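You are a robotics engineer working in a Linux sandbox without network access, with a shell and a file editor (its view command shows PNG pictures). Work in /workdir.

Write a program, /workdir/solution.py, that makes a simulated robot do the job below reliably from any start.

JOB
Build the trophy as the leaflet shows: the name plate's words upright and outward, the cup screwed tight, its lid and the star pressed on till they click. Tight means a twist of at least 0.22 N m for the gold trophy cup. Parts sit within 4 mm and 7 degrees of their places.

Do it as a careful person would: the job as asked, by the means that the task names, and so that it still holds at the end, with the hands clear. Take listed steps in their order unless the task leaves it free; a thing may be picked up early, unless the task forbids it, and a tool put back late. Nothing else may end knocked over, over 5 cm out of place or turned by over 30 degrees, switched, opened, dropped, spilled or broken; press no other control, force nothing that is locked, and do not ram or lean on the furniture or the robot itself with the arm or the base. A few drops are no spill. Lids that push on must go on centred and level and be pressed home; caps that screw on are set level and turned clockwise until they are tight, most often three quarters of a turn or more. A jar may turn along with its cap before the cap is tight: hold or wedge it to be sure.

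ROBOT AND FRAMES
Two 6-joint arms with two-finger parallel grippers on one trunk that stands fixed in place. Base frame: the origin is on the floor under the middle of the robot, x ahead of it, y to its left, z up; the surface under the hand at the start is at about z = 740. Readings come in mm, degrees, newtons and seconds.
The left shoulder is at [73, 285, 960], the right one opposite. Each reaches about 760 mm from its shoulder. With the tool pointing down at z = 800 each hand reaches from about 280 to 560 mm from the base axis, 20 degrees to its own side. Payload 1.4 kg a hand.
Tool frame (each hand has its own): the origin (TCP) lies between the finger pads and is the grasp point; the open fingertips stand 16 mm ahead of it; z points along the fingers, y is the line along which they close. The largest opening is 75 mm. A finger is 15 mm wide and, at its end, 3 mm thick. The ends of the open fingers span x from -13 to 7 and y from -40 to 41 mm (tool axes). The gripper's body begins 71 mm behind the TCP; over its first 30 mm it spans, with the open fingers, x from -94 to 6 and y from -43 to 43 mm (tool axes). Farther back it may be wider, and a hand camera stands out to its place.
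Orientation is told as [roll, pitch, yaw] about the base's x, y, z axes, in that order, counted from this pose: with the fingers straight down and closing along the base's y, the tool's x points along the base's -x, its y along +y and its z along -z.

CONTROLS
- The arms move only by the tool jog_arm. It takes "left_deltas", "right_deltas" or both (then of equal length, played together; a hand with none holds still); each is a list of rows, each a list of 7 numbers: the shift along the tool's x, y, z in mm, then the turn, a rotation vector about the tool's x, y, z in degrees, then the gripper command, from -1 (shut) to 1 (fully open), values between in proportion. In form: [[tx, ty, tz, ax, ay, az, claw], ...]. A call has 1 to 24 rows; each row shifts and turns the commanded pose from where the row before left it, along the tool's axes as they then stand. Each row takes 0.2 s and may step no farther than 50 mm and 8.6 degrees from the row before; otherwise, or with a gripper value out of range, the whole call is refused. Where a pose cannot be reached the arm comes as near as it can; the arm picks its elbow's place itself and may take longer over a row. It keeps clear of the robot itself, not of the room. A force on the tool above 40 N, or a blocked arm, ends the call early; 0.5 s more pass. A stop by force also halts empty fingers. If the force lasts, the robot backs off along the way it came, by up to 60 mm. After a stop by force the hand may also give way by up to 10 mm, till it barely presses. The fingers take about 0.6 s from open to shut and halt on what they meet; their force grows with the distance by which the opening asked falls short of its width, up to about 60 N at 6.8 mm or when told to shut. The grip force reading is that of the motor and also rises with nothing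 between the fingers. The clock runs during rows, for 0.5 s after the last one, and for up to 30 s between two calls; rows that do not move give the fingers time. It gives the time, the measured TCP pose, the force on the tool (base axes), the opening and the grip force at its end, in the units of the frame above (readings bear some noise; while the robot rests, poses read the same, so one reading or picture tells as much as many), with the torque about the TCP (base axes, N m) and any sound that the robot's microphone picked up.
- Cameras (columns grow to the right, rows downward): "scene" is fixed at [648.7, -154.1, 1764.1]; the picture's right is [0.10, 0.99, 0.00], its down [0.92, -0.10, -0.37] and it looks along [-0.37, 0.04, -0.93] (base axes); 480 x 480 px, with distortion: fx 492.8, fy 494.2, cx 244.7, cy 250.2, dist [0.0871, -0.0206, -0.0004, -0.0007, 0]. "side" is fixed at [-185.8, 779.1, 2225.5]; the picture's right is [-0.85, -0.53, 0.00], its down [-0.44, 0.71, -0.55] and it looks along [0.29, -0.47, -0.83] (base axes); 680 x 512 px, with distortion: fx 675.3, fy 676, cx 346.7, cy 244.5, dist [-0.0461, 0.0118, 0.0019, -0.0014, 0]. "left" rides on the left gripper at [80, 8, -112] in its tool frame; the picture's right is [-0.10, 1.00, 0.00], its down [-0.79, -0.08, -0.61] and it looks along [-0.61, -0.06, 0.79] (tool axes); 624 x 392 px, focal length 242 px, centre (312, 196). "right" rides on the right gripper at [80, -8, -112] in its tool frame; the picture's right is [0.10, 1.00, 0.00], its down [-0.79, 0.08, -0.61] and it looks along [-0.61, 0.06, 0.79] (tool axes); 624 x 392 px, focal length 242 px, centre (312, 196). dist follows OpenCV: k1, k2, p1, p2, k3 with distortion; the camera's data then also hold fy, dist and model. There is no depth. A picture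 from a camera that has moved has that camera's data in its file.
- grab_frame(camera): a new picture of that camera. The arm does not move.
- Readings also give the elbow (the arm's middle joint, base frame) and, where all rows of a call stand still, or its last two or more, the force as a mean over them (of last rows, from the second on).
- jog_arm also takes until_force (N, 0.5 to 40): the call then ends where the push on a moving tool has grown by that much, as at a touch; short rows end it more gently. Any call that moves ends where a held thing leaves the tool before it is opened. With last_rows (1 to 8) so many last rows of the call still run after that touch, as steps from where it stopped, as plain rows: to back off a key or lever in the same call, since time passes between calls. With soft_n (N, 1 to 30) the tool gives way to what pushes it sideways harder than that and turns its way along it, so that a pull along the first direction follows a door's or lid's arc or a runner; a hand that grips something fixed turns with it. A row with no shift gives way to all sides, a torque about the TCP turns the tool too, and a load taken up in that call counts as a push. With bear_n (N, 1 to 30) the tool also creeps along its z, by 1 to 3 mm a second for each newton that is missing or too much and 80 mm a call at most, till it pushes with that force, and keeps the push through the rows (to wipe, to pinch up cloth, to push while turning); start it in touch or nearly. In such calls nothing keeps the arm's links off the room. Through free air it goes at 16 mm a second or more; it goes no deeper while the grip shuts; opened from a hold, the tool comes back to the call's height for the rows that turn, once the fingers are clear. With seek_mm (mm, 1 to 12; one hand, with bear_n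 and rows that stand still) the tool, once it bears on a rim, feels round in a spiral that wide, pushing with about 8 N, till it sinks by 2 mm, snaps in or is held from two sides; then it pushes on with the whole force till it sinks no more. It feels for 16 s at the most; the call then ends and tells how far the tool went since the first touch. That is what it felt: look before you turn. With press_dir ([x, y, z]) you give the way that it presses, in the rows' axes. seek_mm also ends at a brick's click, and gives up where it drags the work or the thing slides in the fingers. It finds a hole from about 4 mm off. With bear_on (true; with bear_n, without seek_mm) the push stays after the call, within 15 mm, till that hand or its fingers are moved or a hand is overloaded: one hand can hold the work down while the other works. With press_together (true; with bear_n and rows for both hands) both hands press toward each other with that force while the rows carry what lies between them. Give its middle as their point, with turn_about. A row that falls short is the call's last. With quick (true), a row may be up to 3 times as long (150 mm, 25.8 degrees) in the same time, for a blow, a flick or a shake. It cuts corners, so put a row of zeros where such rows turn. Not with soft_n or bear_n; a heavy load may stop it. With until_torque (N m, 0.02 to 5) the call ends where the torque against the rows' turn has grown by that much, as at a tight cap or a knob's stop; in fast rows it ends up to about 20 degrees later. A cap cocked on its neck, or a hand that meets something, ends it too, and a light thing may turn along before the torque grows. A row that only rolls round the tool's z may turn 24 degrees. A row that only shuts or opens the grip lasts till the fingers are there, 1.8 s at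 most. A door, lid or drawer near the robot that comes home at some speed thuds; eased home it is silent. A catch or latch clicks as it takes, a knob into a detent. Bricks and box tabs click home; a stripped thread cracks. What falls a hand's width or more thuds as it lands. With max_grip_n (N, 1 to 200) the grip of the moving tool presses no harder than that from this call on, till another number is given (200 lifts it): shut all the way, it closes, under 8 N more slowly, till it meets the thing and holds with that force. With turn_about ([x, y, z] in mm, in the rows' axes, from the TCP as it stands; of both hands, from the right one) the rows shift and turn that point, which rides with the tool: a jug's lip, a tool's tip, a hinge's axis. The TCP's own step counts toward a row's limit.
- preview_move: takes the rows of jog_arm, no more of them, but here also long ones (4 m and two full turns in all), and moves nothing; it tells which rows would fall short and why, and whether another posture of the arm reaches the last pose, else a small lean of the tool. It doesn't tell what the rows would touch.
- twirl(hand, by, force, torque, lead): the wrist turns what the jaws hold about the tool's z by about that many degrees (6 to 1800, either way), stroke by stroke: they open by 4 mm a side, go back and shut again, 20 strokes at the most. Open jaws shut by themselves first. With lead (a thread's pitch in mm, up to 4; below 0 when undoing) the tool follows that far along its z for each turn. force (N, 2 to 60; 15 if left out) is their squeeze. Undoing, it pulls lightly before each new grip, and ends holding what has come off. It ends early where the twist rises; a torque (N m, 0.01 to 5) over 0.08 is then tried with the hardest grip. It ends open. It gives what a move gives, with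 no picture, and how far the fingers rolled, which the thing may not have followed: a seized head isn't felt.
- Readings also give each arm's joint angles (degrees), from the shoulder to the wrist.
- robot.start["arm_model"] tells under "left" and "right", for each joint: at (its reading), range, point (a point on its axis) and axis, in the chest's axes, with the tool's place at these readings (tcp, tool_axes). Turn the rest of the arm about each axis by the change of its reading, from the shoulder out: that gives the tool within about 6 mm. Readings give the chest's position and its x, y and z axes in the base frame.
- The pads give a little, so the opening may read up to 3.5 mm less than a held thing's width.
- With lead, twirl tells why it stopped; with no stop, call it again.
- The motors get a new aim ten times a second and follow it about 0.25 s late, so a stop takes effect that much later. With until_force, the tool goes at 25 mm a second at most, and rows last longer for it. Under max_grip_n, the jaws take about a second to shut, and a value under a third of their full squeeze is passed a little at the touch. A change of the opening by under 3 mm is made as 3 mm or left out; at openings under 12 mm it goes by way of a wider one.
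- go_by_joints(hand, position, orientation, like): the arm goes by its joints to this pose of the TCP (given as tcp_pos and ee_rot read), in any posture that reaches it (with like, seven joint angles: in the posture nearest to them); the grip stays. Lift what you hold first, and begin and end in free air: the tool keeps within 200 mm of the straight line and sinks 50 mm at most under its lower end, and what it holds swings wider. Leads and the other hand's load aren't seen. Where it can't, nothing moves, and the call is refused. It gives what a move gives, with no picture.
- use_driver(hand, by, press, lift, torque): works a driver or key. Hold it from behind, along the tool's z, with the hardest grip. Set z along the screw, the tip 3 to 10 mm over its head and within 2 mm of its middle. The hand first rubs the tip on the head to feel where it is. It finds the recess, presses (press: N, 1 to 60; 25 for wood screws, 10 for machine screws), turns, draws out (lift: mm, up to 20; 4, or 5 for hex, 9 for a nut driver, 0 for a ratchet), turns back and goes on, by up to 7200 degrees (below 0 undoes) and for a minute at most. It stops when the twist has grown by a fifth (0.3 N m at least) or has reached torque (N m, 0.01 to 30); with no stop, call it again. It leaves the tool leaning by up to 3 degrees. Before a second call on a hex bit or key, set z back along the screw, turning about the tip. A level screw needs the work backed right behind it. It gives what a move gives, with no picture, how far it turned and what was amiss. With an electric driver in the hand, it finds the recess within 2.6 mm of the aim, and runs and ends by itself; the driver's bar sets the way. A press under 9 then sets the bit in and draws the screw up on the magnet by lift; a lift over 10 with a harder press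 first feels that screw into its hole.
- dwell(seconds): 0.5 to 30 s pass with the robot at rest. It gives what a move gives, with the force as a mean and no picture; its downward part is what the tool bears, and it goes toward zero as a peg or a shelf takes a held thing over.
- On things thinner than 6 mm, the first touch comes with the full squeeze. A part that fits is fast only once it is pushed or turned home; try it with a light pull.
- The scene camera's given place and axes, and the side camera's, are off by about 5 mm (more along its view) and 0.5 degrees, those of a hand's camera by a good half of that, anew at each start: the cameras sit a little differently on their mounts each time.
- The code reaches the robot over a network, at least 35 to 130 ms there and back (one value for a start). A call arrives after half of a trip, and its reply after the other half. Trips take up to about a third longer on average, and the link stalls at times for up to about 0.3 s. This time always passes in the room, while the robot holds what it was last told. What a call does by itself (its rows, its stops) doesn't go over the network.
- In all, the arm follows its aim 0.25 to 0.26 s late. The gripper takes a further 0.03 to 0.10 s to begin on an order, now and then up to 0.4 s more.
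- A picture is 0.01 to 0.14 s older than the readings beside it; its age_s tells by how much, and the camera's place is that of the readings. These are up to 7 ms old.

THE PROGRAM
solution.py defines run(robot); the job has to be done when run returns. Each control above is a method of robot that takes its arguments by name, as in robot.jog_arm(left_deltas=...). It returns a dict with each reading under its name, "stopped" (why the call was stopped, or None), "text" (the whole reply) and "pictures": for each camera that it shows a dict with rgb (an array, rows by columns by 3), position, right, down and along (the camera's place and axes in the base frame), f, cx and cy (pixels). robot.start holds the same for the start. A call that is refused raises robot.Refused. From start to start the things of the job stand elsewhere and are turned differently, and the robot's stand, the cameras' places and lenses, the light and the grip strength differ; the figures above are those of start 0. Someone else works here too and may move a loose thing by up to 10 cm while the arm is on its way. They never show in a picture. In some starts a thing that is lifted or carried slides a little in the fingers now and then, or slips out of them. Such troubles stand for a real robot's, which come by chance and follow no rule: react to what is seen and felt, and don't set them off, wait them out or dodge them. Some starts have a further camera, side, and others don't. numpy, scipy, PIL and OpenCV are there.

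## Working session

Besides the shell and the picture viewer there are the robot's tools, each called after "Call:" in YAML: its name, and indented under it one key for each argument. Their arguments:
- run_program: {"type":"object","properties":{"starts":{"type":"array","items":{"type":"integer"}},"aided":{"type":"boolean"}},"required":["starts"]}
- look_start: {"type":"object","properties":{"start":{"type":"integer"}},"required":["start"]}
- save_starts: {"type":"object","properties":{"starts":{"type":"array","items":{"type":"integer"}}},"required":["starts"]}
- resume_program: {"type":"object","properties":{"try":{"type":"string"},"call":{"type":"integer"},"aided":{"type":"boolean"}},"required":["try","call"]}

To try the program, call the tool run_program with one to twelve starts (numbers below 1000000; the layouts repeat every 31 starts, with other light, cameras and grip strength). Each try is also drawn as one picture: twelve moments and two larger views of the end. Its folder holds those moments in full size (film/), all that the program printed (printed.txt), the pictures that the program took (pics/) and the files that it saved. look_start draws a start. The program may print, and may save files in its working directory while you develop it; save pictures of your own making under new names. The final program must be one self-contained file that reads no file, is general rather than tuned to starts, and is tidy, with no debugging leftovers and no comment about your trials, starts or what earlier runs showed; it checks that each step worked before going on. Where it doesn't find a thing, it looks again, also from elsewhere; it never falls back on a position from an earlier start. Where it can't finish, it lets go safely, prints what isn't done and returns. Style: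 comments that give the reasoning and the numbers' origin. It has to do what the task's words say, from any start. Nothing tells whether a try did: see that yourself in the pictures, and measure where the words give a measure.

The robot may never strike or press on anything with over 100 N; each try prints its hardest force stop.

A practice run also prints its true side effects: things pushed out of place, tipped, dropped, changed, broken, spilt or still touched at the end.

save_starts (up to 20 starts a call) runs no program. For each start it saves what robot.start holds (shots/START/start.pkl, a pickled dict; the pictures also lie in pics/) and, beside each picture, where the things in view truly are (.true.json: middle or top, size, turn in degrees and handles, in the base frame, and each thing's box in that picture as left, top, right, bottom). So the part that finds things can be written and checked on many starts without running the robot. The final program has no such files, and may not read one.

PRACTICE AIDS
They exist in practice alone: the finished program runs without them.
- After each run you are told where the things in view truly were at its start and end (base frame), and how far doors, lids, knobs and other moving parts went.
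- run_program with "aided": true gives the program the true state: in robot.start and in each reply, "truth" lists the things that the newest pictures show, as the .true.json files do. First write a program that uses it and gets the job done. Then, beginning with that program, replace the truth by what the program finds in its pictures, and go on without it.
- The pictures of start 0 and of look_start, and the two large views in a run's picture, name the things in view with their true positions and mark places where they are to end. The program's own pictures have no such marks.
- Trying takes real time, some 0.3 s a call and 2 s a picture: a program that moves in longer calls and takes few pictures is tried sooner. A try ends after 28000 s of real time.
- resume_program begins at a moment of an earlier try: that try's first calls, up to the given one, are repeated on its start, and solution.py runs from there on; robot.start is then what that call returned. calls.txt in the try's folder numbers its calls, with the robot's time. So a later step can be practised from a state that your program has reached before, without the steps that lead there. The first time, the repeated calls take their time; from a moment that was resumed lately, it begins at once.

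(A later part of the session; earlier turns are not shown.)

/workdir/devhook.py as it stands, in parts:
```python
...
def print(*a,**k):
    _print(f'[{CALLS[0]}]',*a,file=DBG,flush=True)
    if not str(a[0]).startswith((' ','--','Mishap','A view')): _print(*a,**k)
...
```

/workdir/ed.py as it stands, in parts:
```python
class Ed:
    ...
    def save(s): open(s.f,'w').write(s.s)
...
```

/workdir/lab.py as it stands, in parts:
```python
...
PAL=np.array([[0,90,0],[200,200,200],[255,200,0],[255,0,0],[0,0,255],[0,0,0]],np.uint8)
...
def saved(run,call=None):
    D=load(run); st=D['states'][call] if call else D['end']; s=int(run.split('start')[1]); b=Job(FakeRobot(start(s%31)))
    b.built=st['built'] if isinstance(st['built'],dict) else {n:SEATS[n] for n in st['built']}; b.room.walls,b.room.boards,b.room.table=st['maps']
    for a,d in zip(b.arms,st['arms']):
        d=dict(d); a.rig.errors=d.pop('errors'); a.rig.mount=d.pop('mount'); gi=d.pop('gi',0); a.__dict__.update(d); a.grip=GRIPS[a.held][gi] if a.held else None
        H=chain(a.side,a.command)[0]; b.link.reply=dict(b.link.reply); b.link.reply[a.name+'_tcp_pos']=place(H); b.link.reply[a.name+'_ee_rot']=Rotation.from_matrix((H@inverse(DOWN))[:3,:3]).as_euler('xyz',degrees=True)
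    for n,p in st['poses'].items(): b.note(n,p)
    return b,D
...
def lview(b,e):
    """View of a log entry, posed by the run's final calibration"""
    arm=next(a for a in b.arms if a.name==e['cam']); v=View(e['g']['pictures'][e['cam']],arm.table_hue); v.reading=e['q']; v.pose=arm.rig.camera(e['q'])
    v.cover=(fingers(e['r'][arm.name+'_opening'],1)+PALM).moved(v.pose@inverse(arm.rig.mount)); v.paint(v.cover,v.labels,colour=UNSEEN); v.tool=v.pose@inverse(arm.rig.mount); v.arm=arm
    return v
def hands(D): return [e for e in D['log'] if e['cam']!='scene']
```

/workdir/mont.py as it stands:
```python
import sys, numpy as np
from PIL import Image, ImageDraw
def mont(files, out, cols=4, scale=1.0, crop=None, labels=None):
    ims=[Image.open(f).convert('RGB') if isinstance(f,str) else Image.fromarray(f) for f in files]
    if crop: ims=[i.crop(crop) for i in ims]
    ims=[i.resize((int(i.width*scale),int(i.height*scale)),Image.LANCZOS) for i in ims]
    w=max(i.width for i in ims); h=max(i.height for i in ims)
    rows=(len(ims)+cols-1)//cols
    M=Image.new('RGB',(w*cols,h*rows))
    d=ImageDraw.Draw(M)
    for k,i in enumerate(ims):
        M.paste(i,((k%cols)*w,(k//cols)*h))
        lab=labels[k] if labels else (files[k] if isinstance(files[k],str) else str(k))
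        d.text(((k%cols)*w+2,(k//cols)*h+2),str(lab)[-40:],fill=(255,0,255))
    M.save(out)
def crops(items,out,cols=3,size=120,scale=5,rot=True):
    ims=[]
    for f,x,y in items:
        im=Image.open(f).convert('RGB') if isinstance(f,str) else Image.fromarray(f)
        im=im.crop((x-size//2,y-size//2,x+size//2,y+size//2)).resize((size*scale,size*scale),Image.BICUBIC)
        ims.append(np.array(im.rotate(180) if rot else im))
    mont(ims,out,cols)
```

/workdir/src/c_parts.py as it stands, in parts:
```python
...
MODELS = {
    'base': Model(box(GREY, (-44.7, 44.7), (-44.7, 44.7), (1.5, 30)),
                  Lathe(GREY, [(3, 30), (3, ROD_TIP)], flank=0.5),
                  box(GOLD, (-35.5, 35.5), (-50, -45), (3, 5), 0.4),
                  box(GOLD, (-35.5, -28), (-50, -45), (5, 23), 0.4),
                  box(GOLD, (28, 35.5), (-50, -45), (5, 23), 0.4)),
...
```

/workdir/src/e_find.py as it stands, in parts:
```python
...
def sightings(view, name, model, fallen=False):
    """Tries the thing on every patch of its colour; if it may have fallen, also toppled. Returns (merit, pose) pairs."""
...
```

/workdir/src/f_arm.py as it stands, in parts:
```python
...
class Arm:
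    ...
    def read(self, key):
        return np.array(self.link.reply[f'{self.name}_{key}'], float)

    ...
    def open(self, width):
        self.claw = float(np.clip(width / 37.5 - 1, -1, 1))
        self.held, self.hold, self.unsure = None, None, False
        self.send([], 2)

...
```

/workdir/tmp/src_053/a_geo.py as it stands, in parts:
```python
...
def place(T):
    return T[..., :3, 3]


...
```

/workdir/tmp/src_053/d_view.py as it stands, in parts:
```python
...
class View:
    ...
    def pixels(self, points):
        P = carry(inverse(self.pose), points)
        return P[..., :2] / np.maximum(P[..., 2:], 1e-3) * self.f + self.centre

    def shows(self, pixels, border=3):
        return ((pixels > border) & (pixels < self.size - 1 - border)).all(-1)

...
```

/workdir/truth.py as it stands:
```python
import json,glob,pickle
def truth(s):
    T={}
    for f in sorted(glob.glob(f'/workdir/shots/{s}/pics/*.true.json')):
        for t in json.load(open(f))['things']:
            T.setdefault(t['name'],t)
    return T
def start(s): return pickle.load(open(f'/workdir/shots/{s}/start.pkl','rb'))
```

View /workdir/runs/061_start1/film.png

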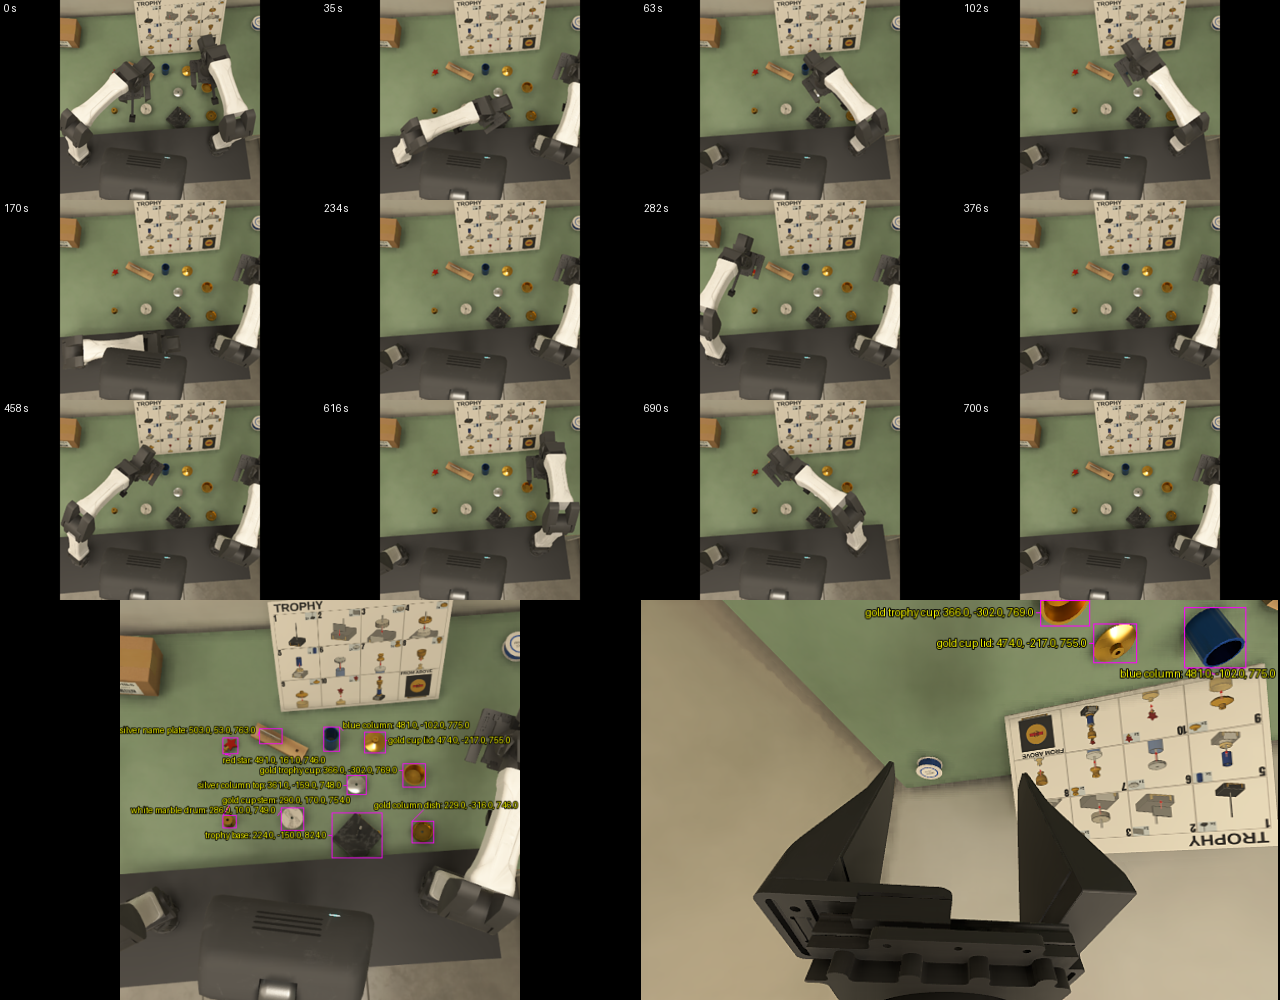

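```bash
cd /workdir && cat src/d_view.py && cat lab.py && cat tmp/crop.py
```

```text
# ---------------------------------------------------------------------------------------------
# Pictures: colour classes, and the fit of a model's edges.
# ---------------------------------------------------------------------------------------------

UNSEEN = 5                                      # class of the pixels that the hand itself covers


def camera_pose(picture):
    axes = np.c_[picture['right'], picture['down'], picture['along']]
    return shift(picture['position']) @ twist(Rotation.from_matrix(axes).as_rotvec(degrees=True))


class View:
    """A picture without distortion, and the pose that its camera is taken to have."""

    def __init__(self, picture, table_hue=None):
        self.f, self.centre = picture['f'], np.array([picture['cx'], picture['cy']]) - 0.5
        self.pose, self.cover, self.reading = camera_pose(picture), Model(), None
        rgb = picture['rgb']
        if 'dist' in picture:
            ideal = np.array([[self.f, 0, self.centre[0]], [0, self.f, self.centre[1]], [0, 0, 1]])
            lens = ideal.copy()
            lens[1, 1] = picture['fy']
            rgb = cv2.undistort(rgb, lens, np.array(picture['dist']), None, ideal)
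        self.rgb, self.size = rgb.astype(np.float32), np.array(rgb.shape[1::-1])
        # Log ratios of the channels are the same in light and shade. Counted from the table's own
        # ratios, they don't depend on a camera's colour cast either.
        log = np.log(cv2.GaussianBlur(self.rgb, (0, 0), 0.7) + 8)
        hue = log[..., 1:2] - log[..., ::2]
        if table_hue is None:
            table_hue = np.median(hue[(hue[..., 0] > 0) & (hue.sum(2) > 0.27) & (log.mean(2) > 4)], axis=0)
        self.table_hue = table_hue
        over_red, over_blue = np.moveaxis(hue - table_hue, 2, 0)
        self.labels = np.select(
            [(abs(over_red) < 0.075) & (abs(over_blue) < 0.13) & (log.mean(2) > 3.6),
             (over_red < -0.65) & (over_blue < -0.5 * over_red - 0.3),
             (over_blue < -0.5) & (over_red > 0.1),
             over_blue - 0.7 * over_red > 0.26],
            [GREEN, RED, BLUE, GOLD], GREY).astype(np.uint8)
        # Edges are looked for in brightness and, with more weight, in hue: shadows have none.
        log = np.log(self.rgb + 20)
        self.tones = np.dstack([log.mean(2), 2 * (log[..., 1] - log[..., 0]), 1.2 * (log[..., 1] - log[..., 2])])

    def posed(self, pose):
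        """The same picture, in a frame in which its camera has that pose."""
        view = copy.copy(self)
        view.pose, view.cover = pose, self.cover.moved(pose @ inverse(self.pose))
        return view

    def pixels(self, points):
        P = carry(inverse(self.pose), points)
        return P[..., :2] / np.maximum(P[..., 2:], 1e-3) * self.f + self.centre

    def shows(self, pixels, border=3):
        return ((pixels > border) & (pixels < self.size - 1 - border)).all(-1)

    def rays(self, pixels):
        flat = (np.asarray(pixels) - self.centre) / self.f
        ways = np.concatenate([flat, np.ones_like(flat[..., :1])], -1) @ self.pose[:3, :3].T
        return ways / norm(ways, axis=-1, keepdims=True)

    def on_level(self, pixels, z):
        ways = self.rays(pixels)
        return place(self.pose) + ways * (z - self.pose[2, 3]) / np.minimum(ways[..., 2:], -1e-3)

    def paint(self, model, canvas, corner=(0, 0), colour=None):
        """Draws the model's pieces, the farthest first, in their colour classes."""
        patches = [(piece.colour, carry(T, P)) for piece, T in model.pieces for P in piece.patches]
        for own, P in sorted(patches, key=lambda patch: -norm(patch[1].mean(0) - place(self.pose))):
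            outline = cv2.convexHull(np.clip((self.pixels(P) - corner) * 8, -3e4, 3e4).astype(np.int32))
            cv2.fillConvexPoly(canvas, outline, int(own if colour is None else colour), shift=3)
        return canvas

    def blobs(self, colours):
        """Middle (pixels), area and long axis of each patch of these colour classes."""
        mask = cv2.morphologyEx(np.isin(self.labels, colours).astype(np.uint8), cv2.MORPH_OPEN, np.ones((3, 3)))
        found = []
        for outline in cv2.findContours(mask, cv2.RETR_CCOMP, cv2.CHAIN_APPROX_NONE)[0]:
            m = cv2.moments(outline)
            if m['m00'] > 15 and cv2.contourArea(outline, oriented=True) < 0:
                slope = 0.5 * np.arctan2(2 * m['mu11'], m['mu20'] - m['mu02'])
                found.append((np.array([m['m10'], m['m01']]) / m['m00'], m['m00'] + len(outline) / 2,
                              np.array([np.cos(slope), np.sin(slope)])))
        return found

    def likeness(self, model):
        """0 to 1: the overlap of the model's colours with the picture's, close around the model."""
        uv = self.pixels(model.points)
        low, high = np.maximum(uv.min(0) - 6, 0).astype(int), np.minimum(uv.max(0) + 7, self.size).astype(int)
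        if (high - low < 8).any():
            return 0.0
        seen = self.labels[low[1]:high[1], low[0]:high[0]]
        drawn = self.paint(model, np.zeros(seen.shape, np.uint8), low)
        near = (cv2.dilate(drawn, np.ones((9, 9))) > 0) & (seen != UNSEEN)
        pairs = [(drawn > 0, seen > 0)] + [(drawn == c, seen == c) for c in {p.colour for p, _ in model.pieces}]
        if (near & (drawn > 0)).sum() < 40:
            return 0.0
        return np.mean([((a & b & near).sum() + 5) / (((a | b) & near).sum() + 5) for a, b in pairs])

    def contour(self, model, T, cover):
        """The edges of the model at pose T that show in this picture, about 2.5 pixels apart."""
        eye = carry(inverse(T), place(self.pose))
        E = model.edges(eye, 2.5 * norm(eye - model.middle) / self.f)
        E = E[self.shows(self.pixels(carry(T, E[:, :3])))]
        return E[~cover.hides(carry(T, E[:, :3]), place(self.pose))]

    def normals(self, E, T):
        points = carry(T, E[:, :3])
        uv = self.pixels(points)
        along = self.pixels(points + 0.2 * E[:, 3:6] @ T[:3, :3].T) - uv
        return points, uv, along[:, ::-1] * [-1, 1] / (norm(along, axis=1, keepdims=True) + 1e-9)

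    def profiles(self, image, uv, normals, steps):
        """The image across each edge point, as a mean over three pixels along the edge."""
        grid = uv[:, None] + normals[:, None] * steps[:, None]
        along = normals[:, None, ::-1] * [-1, 1]
        return np.mean([cv2.remap(image, (grid + k * along).astype(np.float32), None, cv2.INTER_CUBIC,
                                  borderMode=cv2.BORDER_REPLICATE) for k in (-1, 0, 1)], axis=0)

    def nearest_edges(self, uv, normals, reach):
        """Offset of the likeliest edge along each normal, and its strength from 0 to 1."""
        steps = np.arange(-reach - 2, reach + 2.01, 0.5)
        slope, plain = (norm(P[:, 2:] - P[:, :-2], axis=2) for P in
                        (self.profiles(image, uv, normals, steps) for image in (self.tones, self.rgb)))
        steps, rows = steps[1:-1], np.arange(len(uv))
        peak = (slope[:, 2:-2] >= slope[:, 1:-3]) & (slope[:, 2:-2] > slope[:, 3:-1])
        merit = peak * np.minimum(slope, 0.2 + 0.2 * slope)[:, 2:-2] * np.exp(-(steps[2:-2] / reach) ** 2)
        k = merit.argmax(1) + 2
        strength = np.clip((slope[rows, k] - 0.03) / 0.1, 0, 1) * peak[rows, k - 2]
        # The logarithm shifts an edge to its dark side, so its exact place is taken from plain values.
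        k += np.argmax([plain[rows, k + d] for d in (-1, 0, 1)], axis=0) - 1
        a, b, c = (plain[rows, k + d] for d in (-1, 0, 1))
        return steps[k] + np.clip(0.25 * (a - c) / np.minimum(a - 2 * b + c, -1e-6), -0.25, 0.25), strength

    def best_shift(self, uv, normals, weights, reach):
        """The shift in whole pixels that lays the most edge points on edges of their own direction."""
        low = np.floor(uv.min(0)) - reach - 3
        size = (np.ceil(uv.max(0)) + reach + 4 - low).astype(int)
        tones = cv2.warpAffine(self.tones, np.c_[np.eye(2), -low], tuple(size), borderMode=cv2.BORDER_REPLICATE)
        gy, gx = np.gradient(cv2.GaussianBlur(tones, (0, 0), 0.8), axis=(0, 1))
        xx, xy, yy = (gx * gx).sum(2), (gx * gy).sum(2), (gy * gy).sum(2)
        shifts = np.mgrid[-reach:reach + 1, -reach:reach + 1].reshape(2, -1).T
        u, v = np.moveaxis(np.round(uv - low).astype(int) + shifts[:, None], 2, 0)
        nx, ny = normals.T
        across = np.maximum(nx * nx * xx[v, u] + 2 * nx * ny * xy[v, u] + ny * ny * yy[v, u], 0)
        response = np.sqrt(across) - np.sqrt(np.maximum(xx[v, u] + yy[v, u] - across, 0))
        merit = np.tanh(np.maximum(response, 0) / 0.08) @ weights
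        return shifts[np.argmax(merit * (1 - 0.15 * (norm(shifts, axis=1) / reach) ** 2))]

    def fit(self, model, guess, spread, reach=0, cover=None, pivot=None):
        """Fits the model's edges to the picture's.

        spread: how far the guess may be off, as three shifts of the pivot (the model's middle, unless
        given) and three turns about it. reach: pixels to search for the whole model first. Returns a Fit.
        """
        cover = self.cover if cover is None else self.cover + cover
        prior = np.diag(1 / np.square(np.asarray(spread, float)))
        pivot, T, state = carry(guess, model.middle if pivot is None else pivot), guess, np.zeros(6)
        for band in ([0] if reach else []) + [4, 3, 2, 2, 1.5, 1.5]:
            if band in (0, 4, 2):
                E = self.contour(model, T, cover)
                if len(E) < 12:
                    return Fit(guess, np.zeros((6, 6)), np.zeros((1, 2)), np.ones(1), np.zeros(1))
            points, uv, normals = self.normals(E, T)
            if band:
                offsets, strength = self.nearest_edges(uv, normals, band)
            else:
                offsets, strength = normals @ self.best_shift(uv, normals, E[:, 6], reach), 1.0
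            P = carry(inverse(self.pose), points)
            slope = np.c_[normals, -(normals * P[:, :2]).sum(1) / P[:, 2]] * self.f / P[:, 2:] @ self.pose[:3, :3].T
            J = np.c_[slope, np.radians(np.cross(points - pivot - state[:3], slope))]
            step = np.zeros(6)
            for _ in range(4):
                # Neighbouring points share their errors, so each counts as if it were off by a pixel.
                weights = E[:, 6] * strength / (1 + ((offsets - J @ step) / (band / 3 or 99)) ** 2)
                information = J.T @ (J * weights[:, None])
                step = np.linalg.solve(information + prior, J.T @ (weights * offsets) - prior @ state)
            state += step
            T = shift(state[:3]) @ about(pivot, twist(state[3:])) @ guess
        return Fit(T, information, uv, E[:, 6], strength * np.exp(-((offsets - J @ step) / 0.9) ** 2))


class Fit:
    """A fitted pose, its information matrix, and for each edge point: pixel, weight, and agreement from 0 to 1."""

    def __init__(self, pose, information, pixels, weights, agreement):
        self.pose, self.information = pose, information
        self.pixels, self.weights, self.agreement = pixels, weights, agreement
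        self.support = np.average(agreement, weights=weights)
import pickle,sys,glob,time,os
for f in sorted(glob.glob('/workdir/src/[a-y]_*.py')): exec(compile(open(f).read(),f,'exec'))
from mont import mont,crops
from truth import truth,start
np.set_printoptions(precision=2,suppress=True,linewidth=170)
PAL=np.array([[0,90,0],[200,200,200],[255,200,0],[255,0,0],[0,0,255],[0,0,0]],np.uint8)
def tcp(r,h): return shift(r[h+'_tcp_pos'])@twist(Rotation.from_euler('xyz',r[h+'_ee_rot'],degrees=True).as_rotvec(degrees=True))@DOWN
def overlay(view,items,scale=3,crop=None,gamma=.8):
    im=cv2.resize((255*(view.rgb/255)**gamma).astype(np.uint8),None,fx=scale,fy=scale,interpolation=cv2.INTER_CUBIC)
    for model,T in items:
        E=view.contour(model,T,view.cover)
        if not len(E): continue
        for u,w in zip((view.pixels(carry(T,E[:,:3]))+.5)*scale-.5,E[:,6]):
            x,y=int(round(u[0])),int(round(u[1])); im[max(y-(scale>3),0):y+1,max(x-(scale>3),0):x+1]=(255,0,255) if w>.6 else (0,255,255)
    if crop is not None:
        x,y,r=crop; x=np.clip(x,0,view.size[0]); y=np.clip(y,0,view.size[1]); im=np.pad(im,((r*scale,)*2,(r*scale,)*2,(0,0)))[int(y)*scale:(int(y)+2*r)*scale,int(x)*scale:(int(x)+2*r)*scale]
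    return np.ascontiguousarray(im)
def load(run): return pickle.load(open(f'/workdir/runs/{run}/log.pkl','rb'))
SIDE={'left':1,'right':-1}
TN={'trophy base':'base','parts stand':'rack','white marble drum':'drum','gold column dish':'dish','blue column':'column','silver column top':'top','gold cup stem':'stem','gold trophy cup':'cup','gold cup lid':'lid','red star':'star','silver name plate':'plate'}
def logview(e,rig=None,hue=None):
    h=e['hand']; v=View(e['g']['pictures'][h],hue); v.reading=solve_joints(SIDE[h],tcp(e['r'],h)); v.opening=e['r'][h+'_opening']; v.pose=tcp(e['r'],h)@MOUNTS[SIDE[h]]
    if rig is not None:
        v.pose=rig.camera(v.reading); v.cover=(fingers(v.opening,1)+PALM).moved(v.pose@inverse(rig.mount)); v.paint(v.cover,v.labels,colour=UNSEEN)
    return v
def compare(poses,T):
    A=[];B=[];N=[]
    for n,t in T.items():
        if TN.get(n) in poses:
            k=TN[n]; m=MODELS['stand' if k=='rack' else k].middle; A.append(carry(poses[k],m)[:2]); B.append(t['centre'][:2]); N.append((k,t))
    A=np.array(A);B=np.array(B); a,b=A-A.mean(0),B-B.mean(0); th=np.degrees(np.arctan2((a[:,0]*b[:,1]-a[:,1]*b[:,0]).sum(),(a*b).sum())); e=a@turn(Z,th)[:2,:2].T-b
    print('  frame',A.mean(0)-B.mean(0),round(th,2),'missing',set(KIT)-set(poses),' '.join(f"{k}:{norm(x):.1f}"+(f"/{wrap(heading(poses[k][:3,0])+th-t['yaw']):.0f}" if k in SYMMETRY else '') for (k,t),x in zip(N,e)))
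def offline(D,pick):
    L=[e for e in D['log'] if e['hand'] in SIDE]; sv={}; sc=View(D['start']['pictures']['scene']); marks=sc.on_level(small_blobs(sc),TABLE+12)
    for h in SIDE:
        es=pick([e for e in L if e['hand']==h]); rig=Rig(SIDE[h]); vs=[logview(e) for e in es]; hue=np.median([v.table_hue for v in vs],0); rig.hue=hue
        rig.measure_mount(vs[:5]); sv[rig]=[logview(e,rig,hue) for e in es]; align_roughly(rig,sv[rig],marks); print(h,len(es),len(marks),place(rig.mount),rig.errors)
    t=time.time(); poses=identify([v.posed(rig.camera(v.reading)) for rig in sv for v in sv[rig]],KIT); print('identify',time.time()-t)
    T={t['name']:t for t in D['start']['truth']}
    for e in D['log']: T.update({t['name']:t for t in e['g']['truth']})
    compare(poses,T); t=time.time(); pics=calibrate(sv,poses); print('calibrate',time.time()-t,sum(len(p[2]) for p in pics)); compare(poses,T)
    for rig in sv: print(rig.errors)
    return sv,poses,pics
def getcal(s):
    cal,poses=pickle.load(open(f'/workdir/tmp/cal{s}.pkl','rb')); rigs={}
    for s,e,m,hue in cal: r=Rig(s); r.errors[:len(e)]=e; r.mount,r.hue=m,hue; rigs[s]=r
    return rigs,poses
class FakeRobot:
    class Refused(Exception): pass
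    def __init__(s,start): s.start=start
def fake(s):
    """Job with true poses for layout s, both arms parked, table = generous"""
    b=Job(FakeRobot(start(s))); T={TN[k]:v for k,v in truth(s).items() if k in TN}
    for k,t in T.items():
        if k=='plate': continue
        P=shift(*t['centre'][:2],TABLE)@turn(Z,t['yaw'])
        b.enter({k:P@STAR_LYING if k=='star' else P})
    for a in b.arms:
        H=facing(a.side, polar(a.side, 22*a.side, 270, 1070), 25); a.link.reply=dict(a.link.reply); b.link.reply[a.name+'_tcp_pos']=place(H); b.link.reply[a.name+'_ee_rot']=Rotation.from_matrix((H@inverse(DOWN))[:3,:3]).as_euler('xyz',degrees=True)
    st=start(s); vs=[View(st['pictures']['scene'])]*2
    b.room.chart(vs)
    return b,T
def saved(run,call=None):
    D=load(run); st=D['states'][call] if call else D['end']; s=int(run.split('start')[1]); b=Job(FakeRobot(start(s%31)))
    b.built=st['built'] if isinstance(st['built'],dict) else {n:SEATS[n] for n in st['built']}; b.room.walls,b.room.boards,b.room.table=st['maps']
    for a,d in zip(b.arms,st['arms']):
        d=dict(d); a.rig.errors=d.pop('errors'); a.rig.mount=d.pop('mount'); gi=d.pop('gi',0); a.__dict__.update(d); a.grip=GRIPS[a.held][gi] if a.held else None
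        H=chain(a.side,a.command)[0]; b.link.reply=dict(b.link.reply); b.link.reply[a.name+'_tcp_pos']=place(H); b.link.reply[a.name+'_ee_rot']=Rotation.from_matrix((H@inverse(DOWN))[:3,:3]).as_euler('xyz',degrees=True)
    for n,p in st['poses'].items(): b.note(n,p)
    return b,D
def chartim(b,k=3):
    r=b.room; im=np.zeros((110,180,3),np.uint8); im[...,1]=np.clip(r.table*.5+80*(r.table>0),0,255); im[...,0]=200*(r.walls<0); im[...,2]=255*(r.boards<0)
    im=cv2.resize(im,None,fx=k,fy=k,interpolation=cv2.INTER_NEAREST)
    for n,ps in r.posts.items():
        for x,y,rad,top in ps: cv2.circle(im,(int((y+905)/10*k),int((x+5)/10*k)),int(rad/10*k),(255,255,255),1)
    for s in (1,-1): cv2.circle(im,(int((300*s+905)/10*k),6*k),30*k,(128,128,128),1)
    return im[:90*k,10*k:170*k].copy()
def lview(b,e):
    """View of a log entry, posed by the run's final calibration"""
    arm=next(a for a in b.arms if a.name==e['cam']); v=View(e['g']['pictures'][e['cam']],arm.table_hue); v.reading=e['q']; v.pose=arm.rig.camera(e['q'])
    v.cover=(fingers(e['r'][arm.name+'_opening'],1)+PALM).moved(v.pose@inverse(arm.rig.mount)); v.paint(v.cover,v.labels,colour=UNSEEN); v.tool=v.pose@inverse(arm.rig.mount); v.arm=arm
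    return v
def hands(D): return [e for e in D['log'] if e['cam']!='scene']
exec(open('/workdir/lab.py').read())
# crop.py RUN HALF SCALE CALL... : crops round the fingertips (or @name), noted poses overlaid after a fresh fit
run=sys.argv[1]; half,scale=int(sys.argv[2]),int(sys.argv[3]); calls=[int(c) for c in sys.argv[4:] if c[0]!='@']; focus=[c[1:] for c in sys.argv[4:] if c[0]=='@']
b,D=saved(run); ims=[]; H=hands(D)
for k,e in enumerate(H):
    if e['call'] in calls:
        v=lview(b,e); b.built=e['built']; nx=H[min(k+1,len(H)-1)]
        items=[(b.model(n),T) for n,T in e['poses'].items()]
        if e['held']: items.append((b.model(e['held']),v.tool@e['hold']))
        uv=v.pixels(carry(e['poses'][focus[0]],[0,0,15.]) if focus else carry(v.tool,[0,0,25.]))
        ims.append(overlay(v,items,scale,(uv[0],uv[1],half)))
n=max(1500//(2*half*scale),1); ims+=[0*ims[0]]*(-len(ims)%n if len(ims)>n else 0)
from PIL import Image
Image.fromarray(np.vstack([np.hstack(ims[i:i+n]) for i in range(0,len(ims),n)])).save('/workdir/tmp/o.png')
```

```bash
cd /workdir && cat > tmp/v1.py <<'E'
exec(open('/workdir/lab.py').read())
b,D=saved('061_start1'); H=hands(D); ims=[]
for e in H:
    if e['call']>83: break
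    v=lview(b,e); s=sightings(v,'base',MODELS['base'])
    uv=v.pixels(np.array([224,-150,755.]))
    print(e['call'],e['cam'],uv,[(round(m,2),place(T)) for m,T in s if m>.3])
    if v.shows(uv,20) and len(ims)<12:
        x,y=uv.astype(int); im=np.pad(np.hstack([v.rgb.astype(np.uint8)]),((80,80),(80,80),(0,0)))[y:y+160,x:x+160]; lb=np.pad(PAL[v.labels],((80,80),(80,80),(0,0)))[y:y+160,x:x+160]
        ims.append(np.vstack([(255*(im/255)**.6).astype(np.uint8),lb]))
ims+=[0*ims[0]]*(-len(ims)%6)
from PIL import Image
Image.fromarray(cv2.resize(np.vstack([np.hstack(ims[i:i+6]) for i in range(0,len(ims),6)]),None,fx=1.4,fy=1.4)).save('tmp/o.png')
E
python tmp/v1.py
```

```text
9 left [231.59 196.03] []
11 left [ 74.15 133.27] [(np.float64(0.39), array([ 202.42, -149.61,  740.  ]))]
13 left [243.52 255.57] []
15 left [243.24 102.55] []
17 left [150.64  43.39] []
19 left [161.63  84.35] []
21 left [254.48 156.14] [(np.float64(0.41), array([721.18, 459.7 , 740.  ]))]
23 left [302.58 138.39] []
25 left [291.03  45.88] [(np.float64(0.4), array([ 736.24, -623.53,  740.  ])), (np.float64(0.75), array([ 228.84, -147.22,  740.  ]))]
28 left [274.71 264.43] [(np.float64(0.42), array([ 734.48, -635.57,  740.  ]))]
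30 left [206.99  73.27] [(np.float64(0.44), array([ 734.04, -617.6 ,  740.  ]))]
33 right [348.45  48.68] []
35 right [ 255.8  -121.69] []
37 right [225.06  77.11] [(np.float64(0.38), array([ 718.81, -635.81,  740.  ]))]
39 right [ 352.78 -242.95] [(np.float64(0.37), array([671.23, 448.48, 740.  ]))]
41 right [ 588.39 -874.49] []
43 right [ 441.56 -158.12] []
45 right [454.07 126.32] []
47 right [ 529.36 -139.13] [(np.float64(0.36), array([ 773.04, 1144.85,  740.  ]))]
49 right [504.25 184.41] [(np.float64(0.56), array([ 225.75, -146.64,  740.  ]))]
52 right [93.25 62.06] [(np.float64(0.38), array([617.45, -80.66, 740.  ])), (np.float64(0.37), array([690.09, 460.7 , 740.  ])), (np.float64(0.48), array([ 226.2 , -150.97,  740.  ]))]
54 right [ 394.03 -199.92] []
57 left [179.25 166.49] [(np.float64(0.42), array([623.94, -93.65, 740.  ]))]
59 left [-68.94   8.61] [(np.float64(0.33), array([ 596.1 , -285.96,  740.  ])), (np.float64(0.32), array([695.13, 453.91, 740.  ]))]
61 left [265.04 113.71] []
64 right [323.77 -13.03] [(np.float64(0.3), array([ 254.7 , -124.05,  740.  ]))]
66 right [ 208.35 -360.99] [(np.float64(0.41), array([366.63, 571.92, 740.  ]))]
68 right [ 492.64 -290.69] []
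71 left [-137.68  -16.57] []
73 left [399.34 189.77] []
75 left [  7.99 -49.31] []
79 right [165.41 -65.34] [(np.float64(0.38), array([721.13, 484.02, 740.  ]))]
81 right [480.49 -27.91] [(np.float64(0.41), array([ 624.77, -287.17,  740.  ]))]
83 right [  8239529.82 -69123931.89] [(np.float64(0.4), array([690.83, 511.01, 740.  ]))]
```

View /workdir/tmp/o.png

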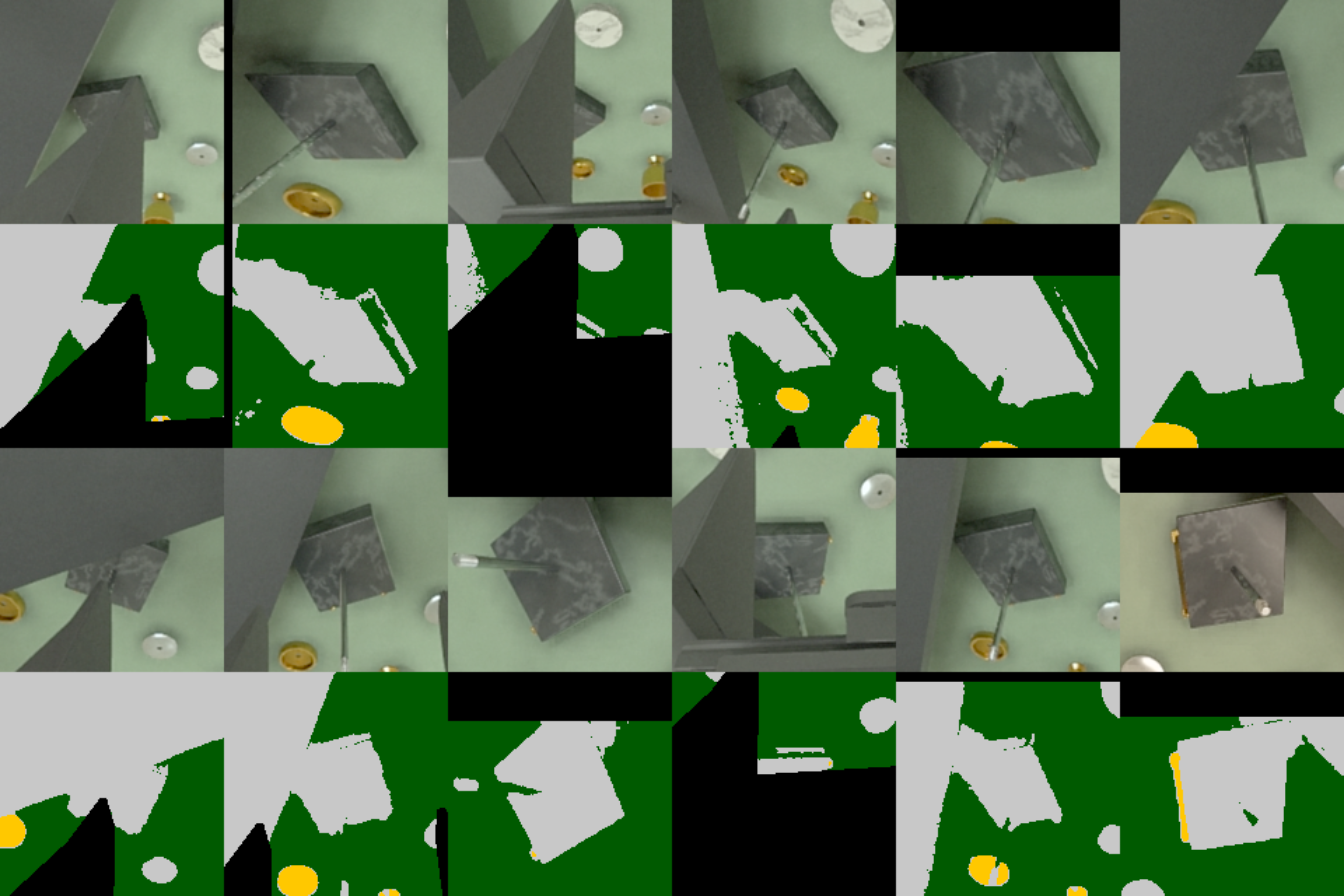

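```bash
cd /workdir && cat ed.py && cat src/g_room.py && grep -n "blobs(" src/*.py && ls runs | awk -F_ '{print $1}' | uniq -c | tail -22
```

```text
class Ed:
    def __init__(s,f): s.f='/workdir/src/'+f if '/' not in f else f; s.s=open(s.f).read()
    def save(s): open(s.f,'w').write(s.s)
    def sub(s,a,b):
        assert s.s.count(a)==1,(a,s.s.count(a)); s.s=s.s.replace(a,b); s.save()
    def span(s,a,b,new):
        i=s.s.index(a); j=s.s.index(b,i) if b else len(s.s); s.s=s.s[:i]+new+s.s[j:]; s.save()


# ---------------------------------------------------------------------------------------------
# Free space, and ways through it.
# ---------------------------------------------------------------------------------------------

SHELF = np.array([158.0, 0, 865])                # the upper front edge of the robot's own shelf, from its pictures


def hand_spheres(side, opening):
    """Centres (tool frame) and radii of spheres that wrap the fingers, body, wrist and camera."""
    half = np.array(Finger(FINGER).corners)
    half = np.vstack([*half, *(half[:-1] + half[1:]) / 2]) + [0, opening / 2, 0]
    spheres = [(*p, 0) for p in np.vstack([half, half * [1, -1, 1]])]
    spheres += [(x, y, -80, 26) for x in (-72, -40, -10) for y in (-36, 0, 36)]
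    spheres += [(-44, 0, -125, 36), (-44, 0, -165, 36), (80, 8 * side, -112, 24), (35, 0, -118, 14)]
    return np.array(spheres, float)


def cylinder_gap(points, x, y, radius, top):
    out, up = np.hypot(points[..., 0] - x, points[..., 1] - y) - radius, points[..., 2] - top
    return np.hypot(np.maximum(out, 0), np.maximum(up, 0)) + np.minimum(np.maximum(out, up), 0)


def facing(side, point, tilt, yaw=0.0):
    """A tool pose at the point: leaning away from the arm by tilt, then turned about the vertical."""
    return shift(point) @ turn(Z, heading(point - shoulder(side)) + yaw) @ turn(Y, -np.asarray(tilt)) @ DOWN


def polar(side, bearing, radius, z):
    return carry(turn(Z, bearing), radius * X) + shoulder(side) * [1, 1, 0] + z * Z


class Room:
    """Where the table lies, and what stands on or behind it."""

    CELL, CORNER, CELLS = 10.0, np.array([0.0, -900.0]), (110, 180)     # a grid over the arms' reach

    def __init__(self):
        self.posts = {}                         # name -> [(x, y, radius, top)]
        self.centres = np.moveaxis(np.indices(self.CELLS), 0, -1) * self.CELL + self.CORNER
        self.walls = self.boards = np.full(self.CELLS, 999.0)
        self.table = np.zeros(self.CELLS)

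    def lookup(self, grid, points):
        cells = np.clip((points[..., :2] - self.CORNER) / self.CELL + 0.5, 0, np.array(self.CELLS) - 1).astype(int)
        return grid[cells[..., 0], cells[..., 1]]

    def chart(self, views):
        """Table top is what shows green in at least two pictures; what rises behind it is in the way."""
        points, votes = np.dstack([self.centres, np.full(self.CELLS, TABLE)]), np.zeros(self.CELLS)
        for view in views:
            uv = view.pixels(points)
            green = cv2.erode((view.labels == GREEN).astype(np.uint8), np.ones((3, 3)))
            votes += cv2.remap(green, uv.astype(np.float32), None, cv2.INTER_NEAREST) * view.shows(uv)
        for x, y, radius, _ in itertools.chain(*self.posts.values()):
            votes[norm(self.centres - [x, y], axis=2) < radius + 15] = 2
        disc = cv2.getStructuringElement(cv2.MORPH_ELLIPSE, (13, 13))       # fills in what the parts hide
        table = cv2.morphologyEx((votes >= 2).astype(np.uint8), cv2.MORPH_OPEN, np.ones((3, 3)))
        patches = cv2.connectedComponents(cv2.morphologyEx(table, cv2.MORPH_CLOSE, disc))[1]
        table = (patches == np.bincount(patches[patches > 0]).argmax()).astype(np.uint8)
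        # Walls may stand anywhere round the table but between it and the robot; what stands within its outline is lower.
        robot = ((np.array([[0, -520], [0, 520]]) - self.CORNER) / self.CELL).astype(np.int32)[:, None, ::-1]
        within, free = (cv2.fillConvexPoly(np.zeros_like(table), cv2.convexHull(points), 1)
                        for points in (cv2.findNonZero(table), np.vstack([cv2.findNonZero(table), robot])))
        behind = (table == 0) & np.any([self.lookup(cv2.erode(table, np.ones((5, 5))), u * self.centres)
                                        for u in np.linspace(0.2, 1, 30)], axis=0)
        within = cv2.erode(within, np.ones((5, 5))) > 0

        def distance(blocked):
            inner, outer = (cv2.distanceTransform(m.astype(np.uint8), cv2.DIST_L2, 5) for m in (blocked, ~blocked))
            return self.CELL * np.minimum(outer - inner, 99)

        self.walls, self.boards, self.table = (distance(blocked) for blocked in (behind & ~within | (free == 0), behind & within, table == 0))

    def gap(self, points, skip=()):
        """Distance of points from the walls, the leaflet and all things but those in skip."""
        height = points[..., 2] - TABLE
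        # The leaflet stands on the table, 265 mm high, and leans back by a third of that.
        gap = np.minimum(self.lookup(self.walls, points),
                         np.maximum(self.lookup(self.boards, points) + 0.3 * height, height - 275))
        for name, posts in self.posts.items():
            for post in posts if name not in skip else ():
                gap = np.minimum(gap, cylinder_gap(points, *post))
        return gap

    def body(self, arm, q, opening, load=None):
        """Spheres (centres for each posture, radii) of an arm with its hand and load."""
        spheres = hand_spheres(arm.side, opening)
        if load is not None:
            spheres = np.vstack([spheres, np.c_[load, np.zeros(len(load))]])
        tool, places, _ = chain(arm.side, q + arm.rig.errors[:6])
        hand = spheres[:, :3] @ np.swapaxes(tool[..., :3, :3], -1, -2) + place(tool)[..., None, :]
        links = [places[..., k, :] * (1 - u) + places[..., k + 1, :] * u for k in (1, 2) for u in (0.25, 0.5, 0.75, 1)]
        centres = np.concatenate([hand, np.stack(links, -2)], -2) + arm.rig.errors[6:9]
        return centres, np.r_[spheres[:, 3], [40] * len(links)]

    def clearance(self, arm, q, opening, load=None, skip=(), floor=True):
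        """The least gap round the arm for each posture in q. Without floor, fingers and load may touch the table."""
        q = np.nan_to_num(q)
        centres, radii = self.body(arm, q, opening, load)
        gap = np.minimum(self.gap(centres, skip), np.where(floor | (radii > 0), centres[..., 2] - TABLE, 999))
        gap[..., :-8] = np.minimum(gap, self.own_gap(arm, q, centres))[..., :-8]
        if 'other arm' not in skip:
            theirs, their_radii = self.body(arm.other, arm.other.q, arm.other.opening)
            for centre, radius in [*zip(theirs[-21::2], their_radii[-21::2]), (place(arm.other.pose), 10)]:
                gap = np.minimum(gap, norm(centres - centre, axis=-1) - radius - 25)
        return (gap - radii).min(-1)

    @staticmethod
    def own_gap(arm, q, centres):
        """Distance from the robot's shelf and shoulders, both where they are and where its controller keeps off them."""
        drawn = (chain(arm.side, q)[0] @ inverse(arm.rig.tool(q)))[..., None, :3, :]
        points = np.array([centres, (drawn[..., :3] @ centres[..., None])[..., 0] + drawn[..., 3]])
        return np.min([np.maximum(points[..., 0] - SHELF[0], points[..., 2] - SHELF[2]),
                       *(cylinder_gap(points, *shoulder(side)[:2], 60, 1000) for side in (1, -1))], axis=(0, 1))

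    def route(self, arm, goal, load=None):
        """Joint-space corners of the shortest of some ways to the goal that keeps 25 mm clear."""
        start, side = arm.q, arm.side
        stations = [(radius, z, tilt) for z, tilt in ((880, 0), (880, 30), (960, 10), (1020, 20), (1100, 35), (1180, 50))
                    for radius in (260, 340, 420, 500)]
        bends = arm.rig.joints(np.array([facing(side, polar(side, 0, r, z), tilt) for r, z, tilt in stations]))
        ways = [[goal]]
        for bend in bends[leeway(bends) > 3]:
            a, m, b = (np.r_[q[0], bend[1:4], q[4:]] for q in (start, (start + goal) / 2, goal))
            level = [np.r_[q[0], bend[1:]] for q in (start, goal)]
            ways += [[a, goal], [m, goal], [b, goal], [a, b, goal], [*level, goal]]
        # Beside something tall, the hand has to go straight up first or come straight down.
        lifts = arm.rig.joints(shift(np.outer([60, 120, 180], Z)) @ arm.rig.tool(np.array([start, goal]))[:, None])
        up, down = (q[leeway(q) > 3] for q in lifts)
        ways += [[*first, *way[:-1], *last[::-1], goal] for way in ways for first, last in ((up, ()), ((), down), (up, down))]

        def dense(way):
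            corners = np.vstack([start, way])
            return np.vstack([np.linspace(p, q, int(abs(q - p).max() / 2.5) + 2) for p, q in zip(corners, corners[1:])])

        best = (-np.inf, None)
        for way in sorted(ways, key=lambda way: norm(np.diff([start, *way], axis=0) * [2, 1, 1, 0.6, 0.6, 0.3], axis=1).sum()):
            path = dense(way)
            gaps = self.clearance(arm, path, arm.opening, load)
            travelled = np.r_[0, np.cumsum(norm(np.diff(place(chain(side, path)[0]), axis=0), axis=1))]
            # Near its ends a way can't be asked to keep much clearer than the ends themselves.
            needed = np.minimum(25, np.minimum(gaps[0] + 0.15 * travelled, gaps[-1] + 0.15 * (travelled[-1] - travelled)) - 4)
            best = max(best, ((gaps - needed).min(), way), key=lambda option: option[0])
            if best[0] >= 0:
                break
        if best[0] < -15:
            raise Trouble(f'there is no clear way for the {arm.name} arm')
        return best[1]
src/d_view.py:76:    def blobs(self, colours):
src/e_find.py:25:    for blob in view.blobs([body.pieces[-1][0].colour]):
src/e_find.py:162:def small_blobs(view):
src/e_find.py:165:    for middle, area, _ in view.blobs([GREY, GOLD, RED, BLUE]):
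src/e_find.py:174:    pairs = [(view, small_blobs(view)) for view in views]
src/h_bench.py:129:        marks = scene.on_level(small_blobs(scene), TABLE + 12)
      1 040
      4 041
      1 042
      1 043
      1 044
      1 045
      6 046
      1 047
     10 048
      1 049
     10 050
     10 051
      1 052
      2 053
      1 054
      1 055
      1 056
      1 057
      1 058
      1 059
      1 060
     10 061
```

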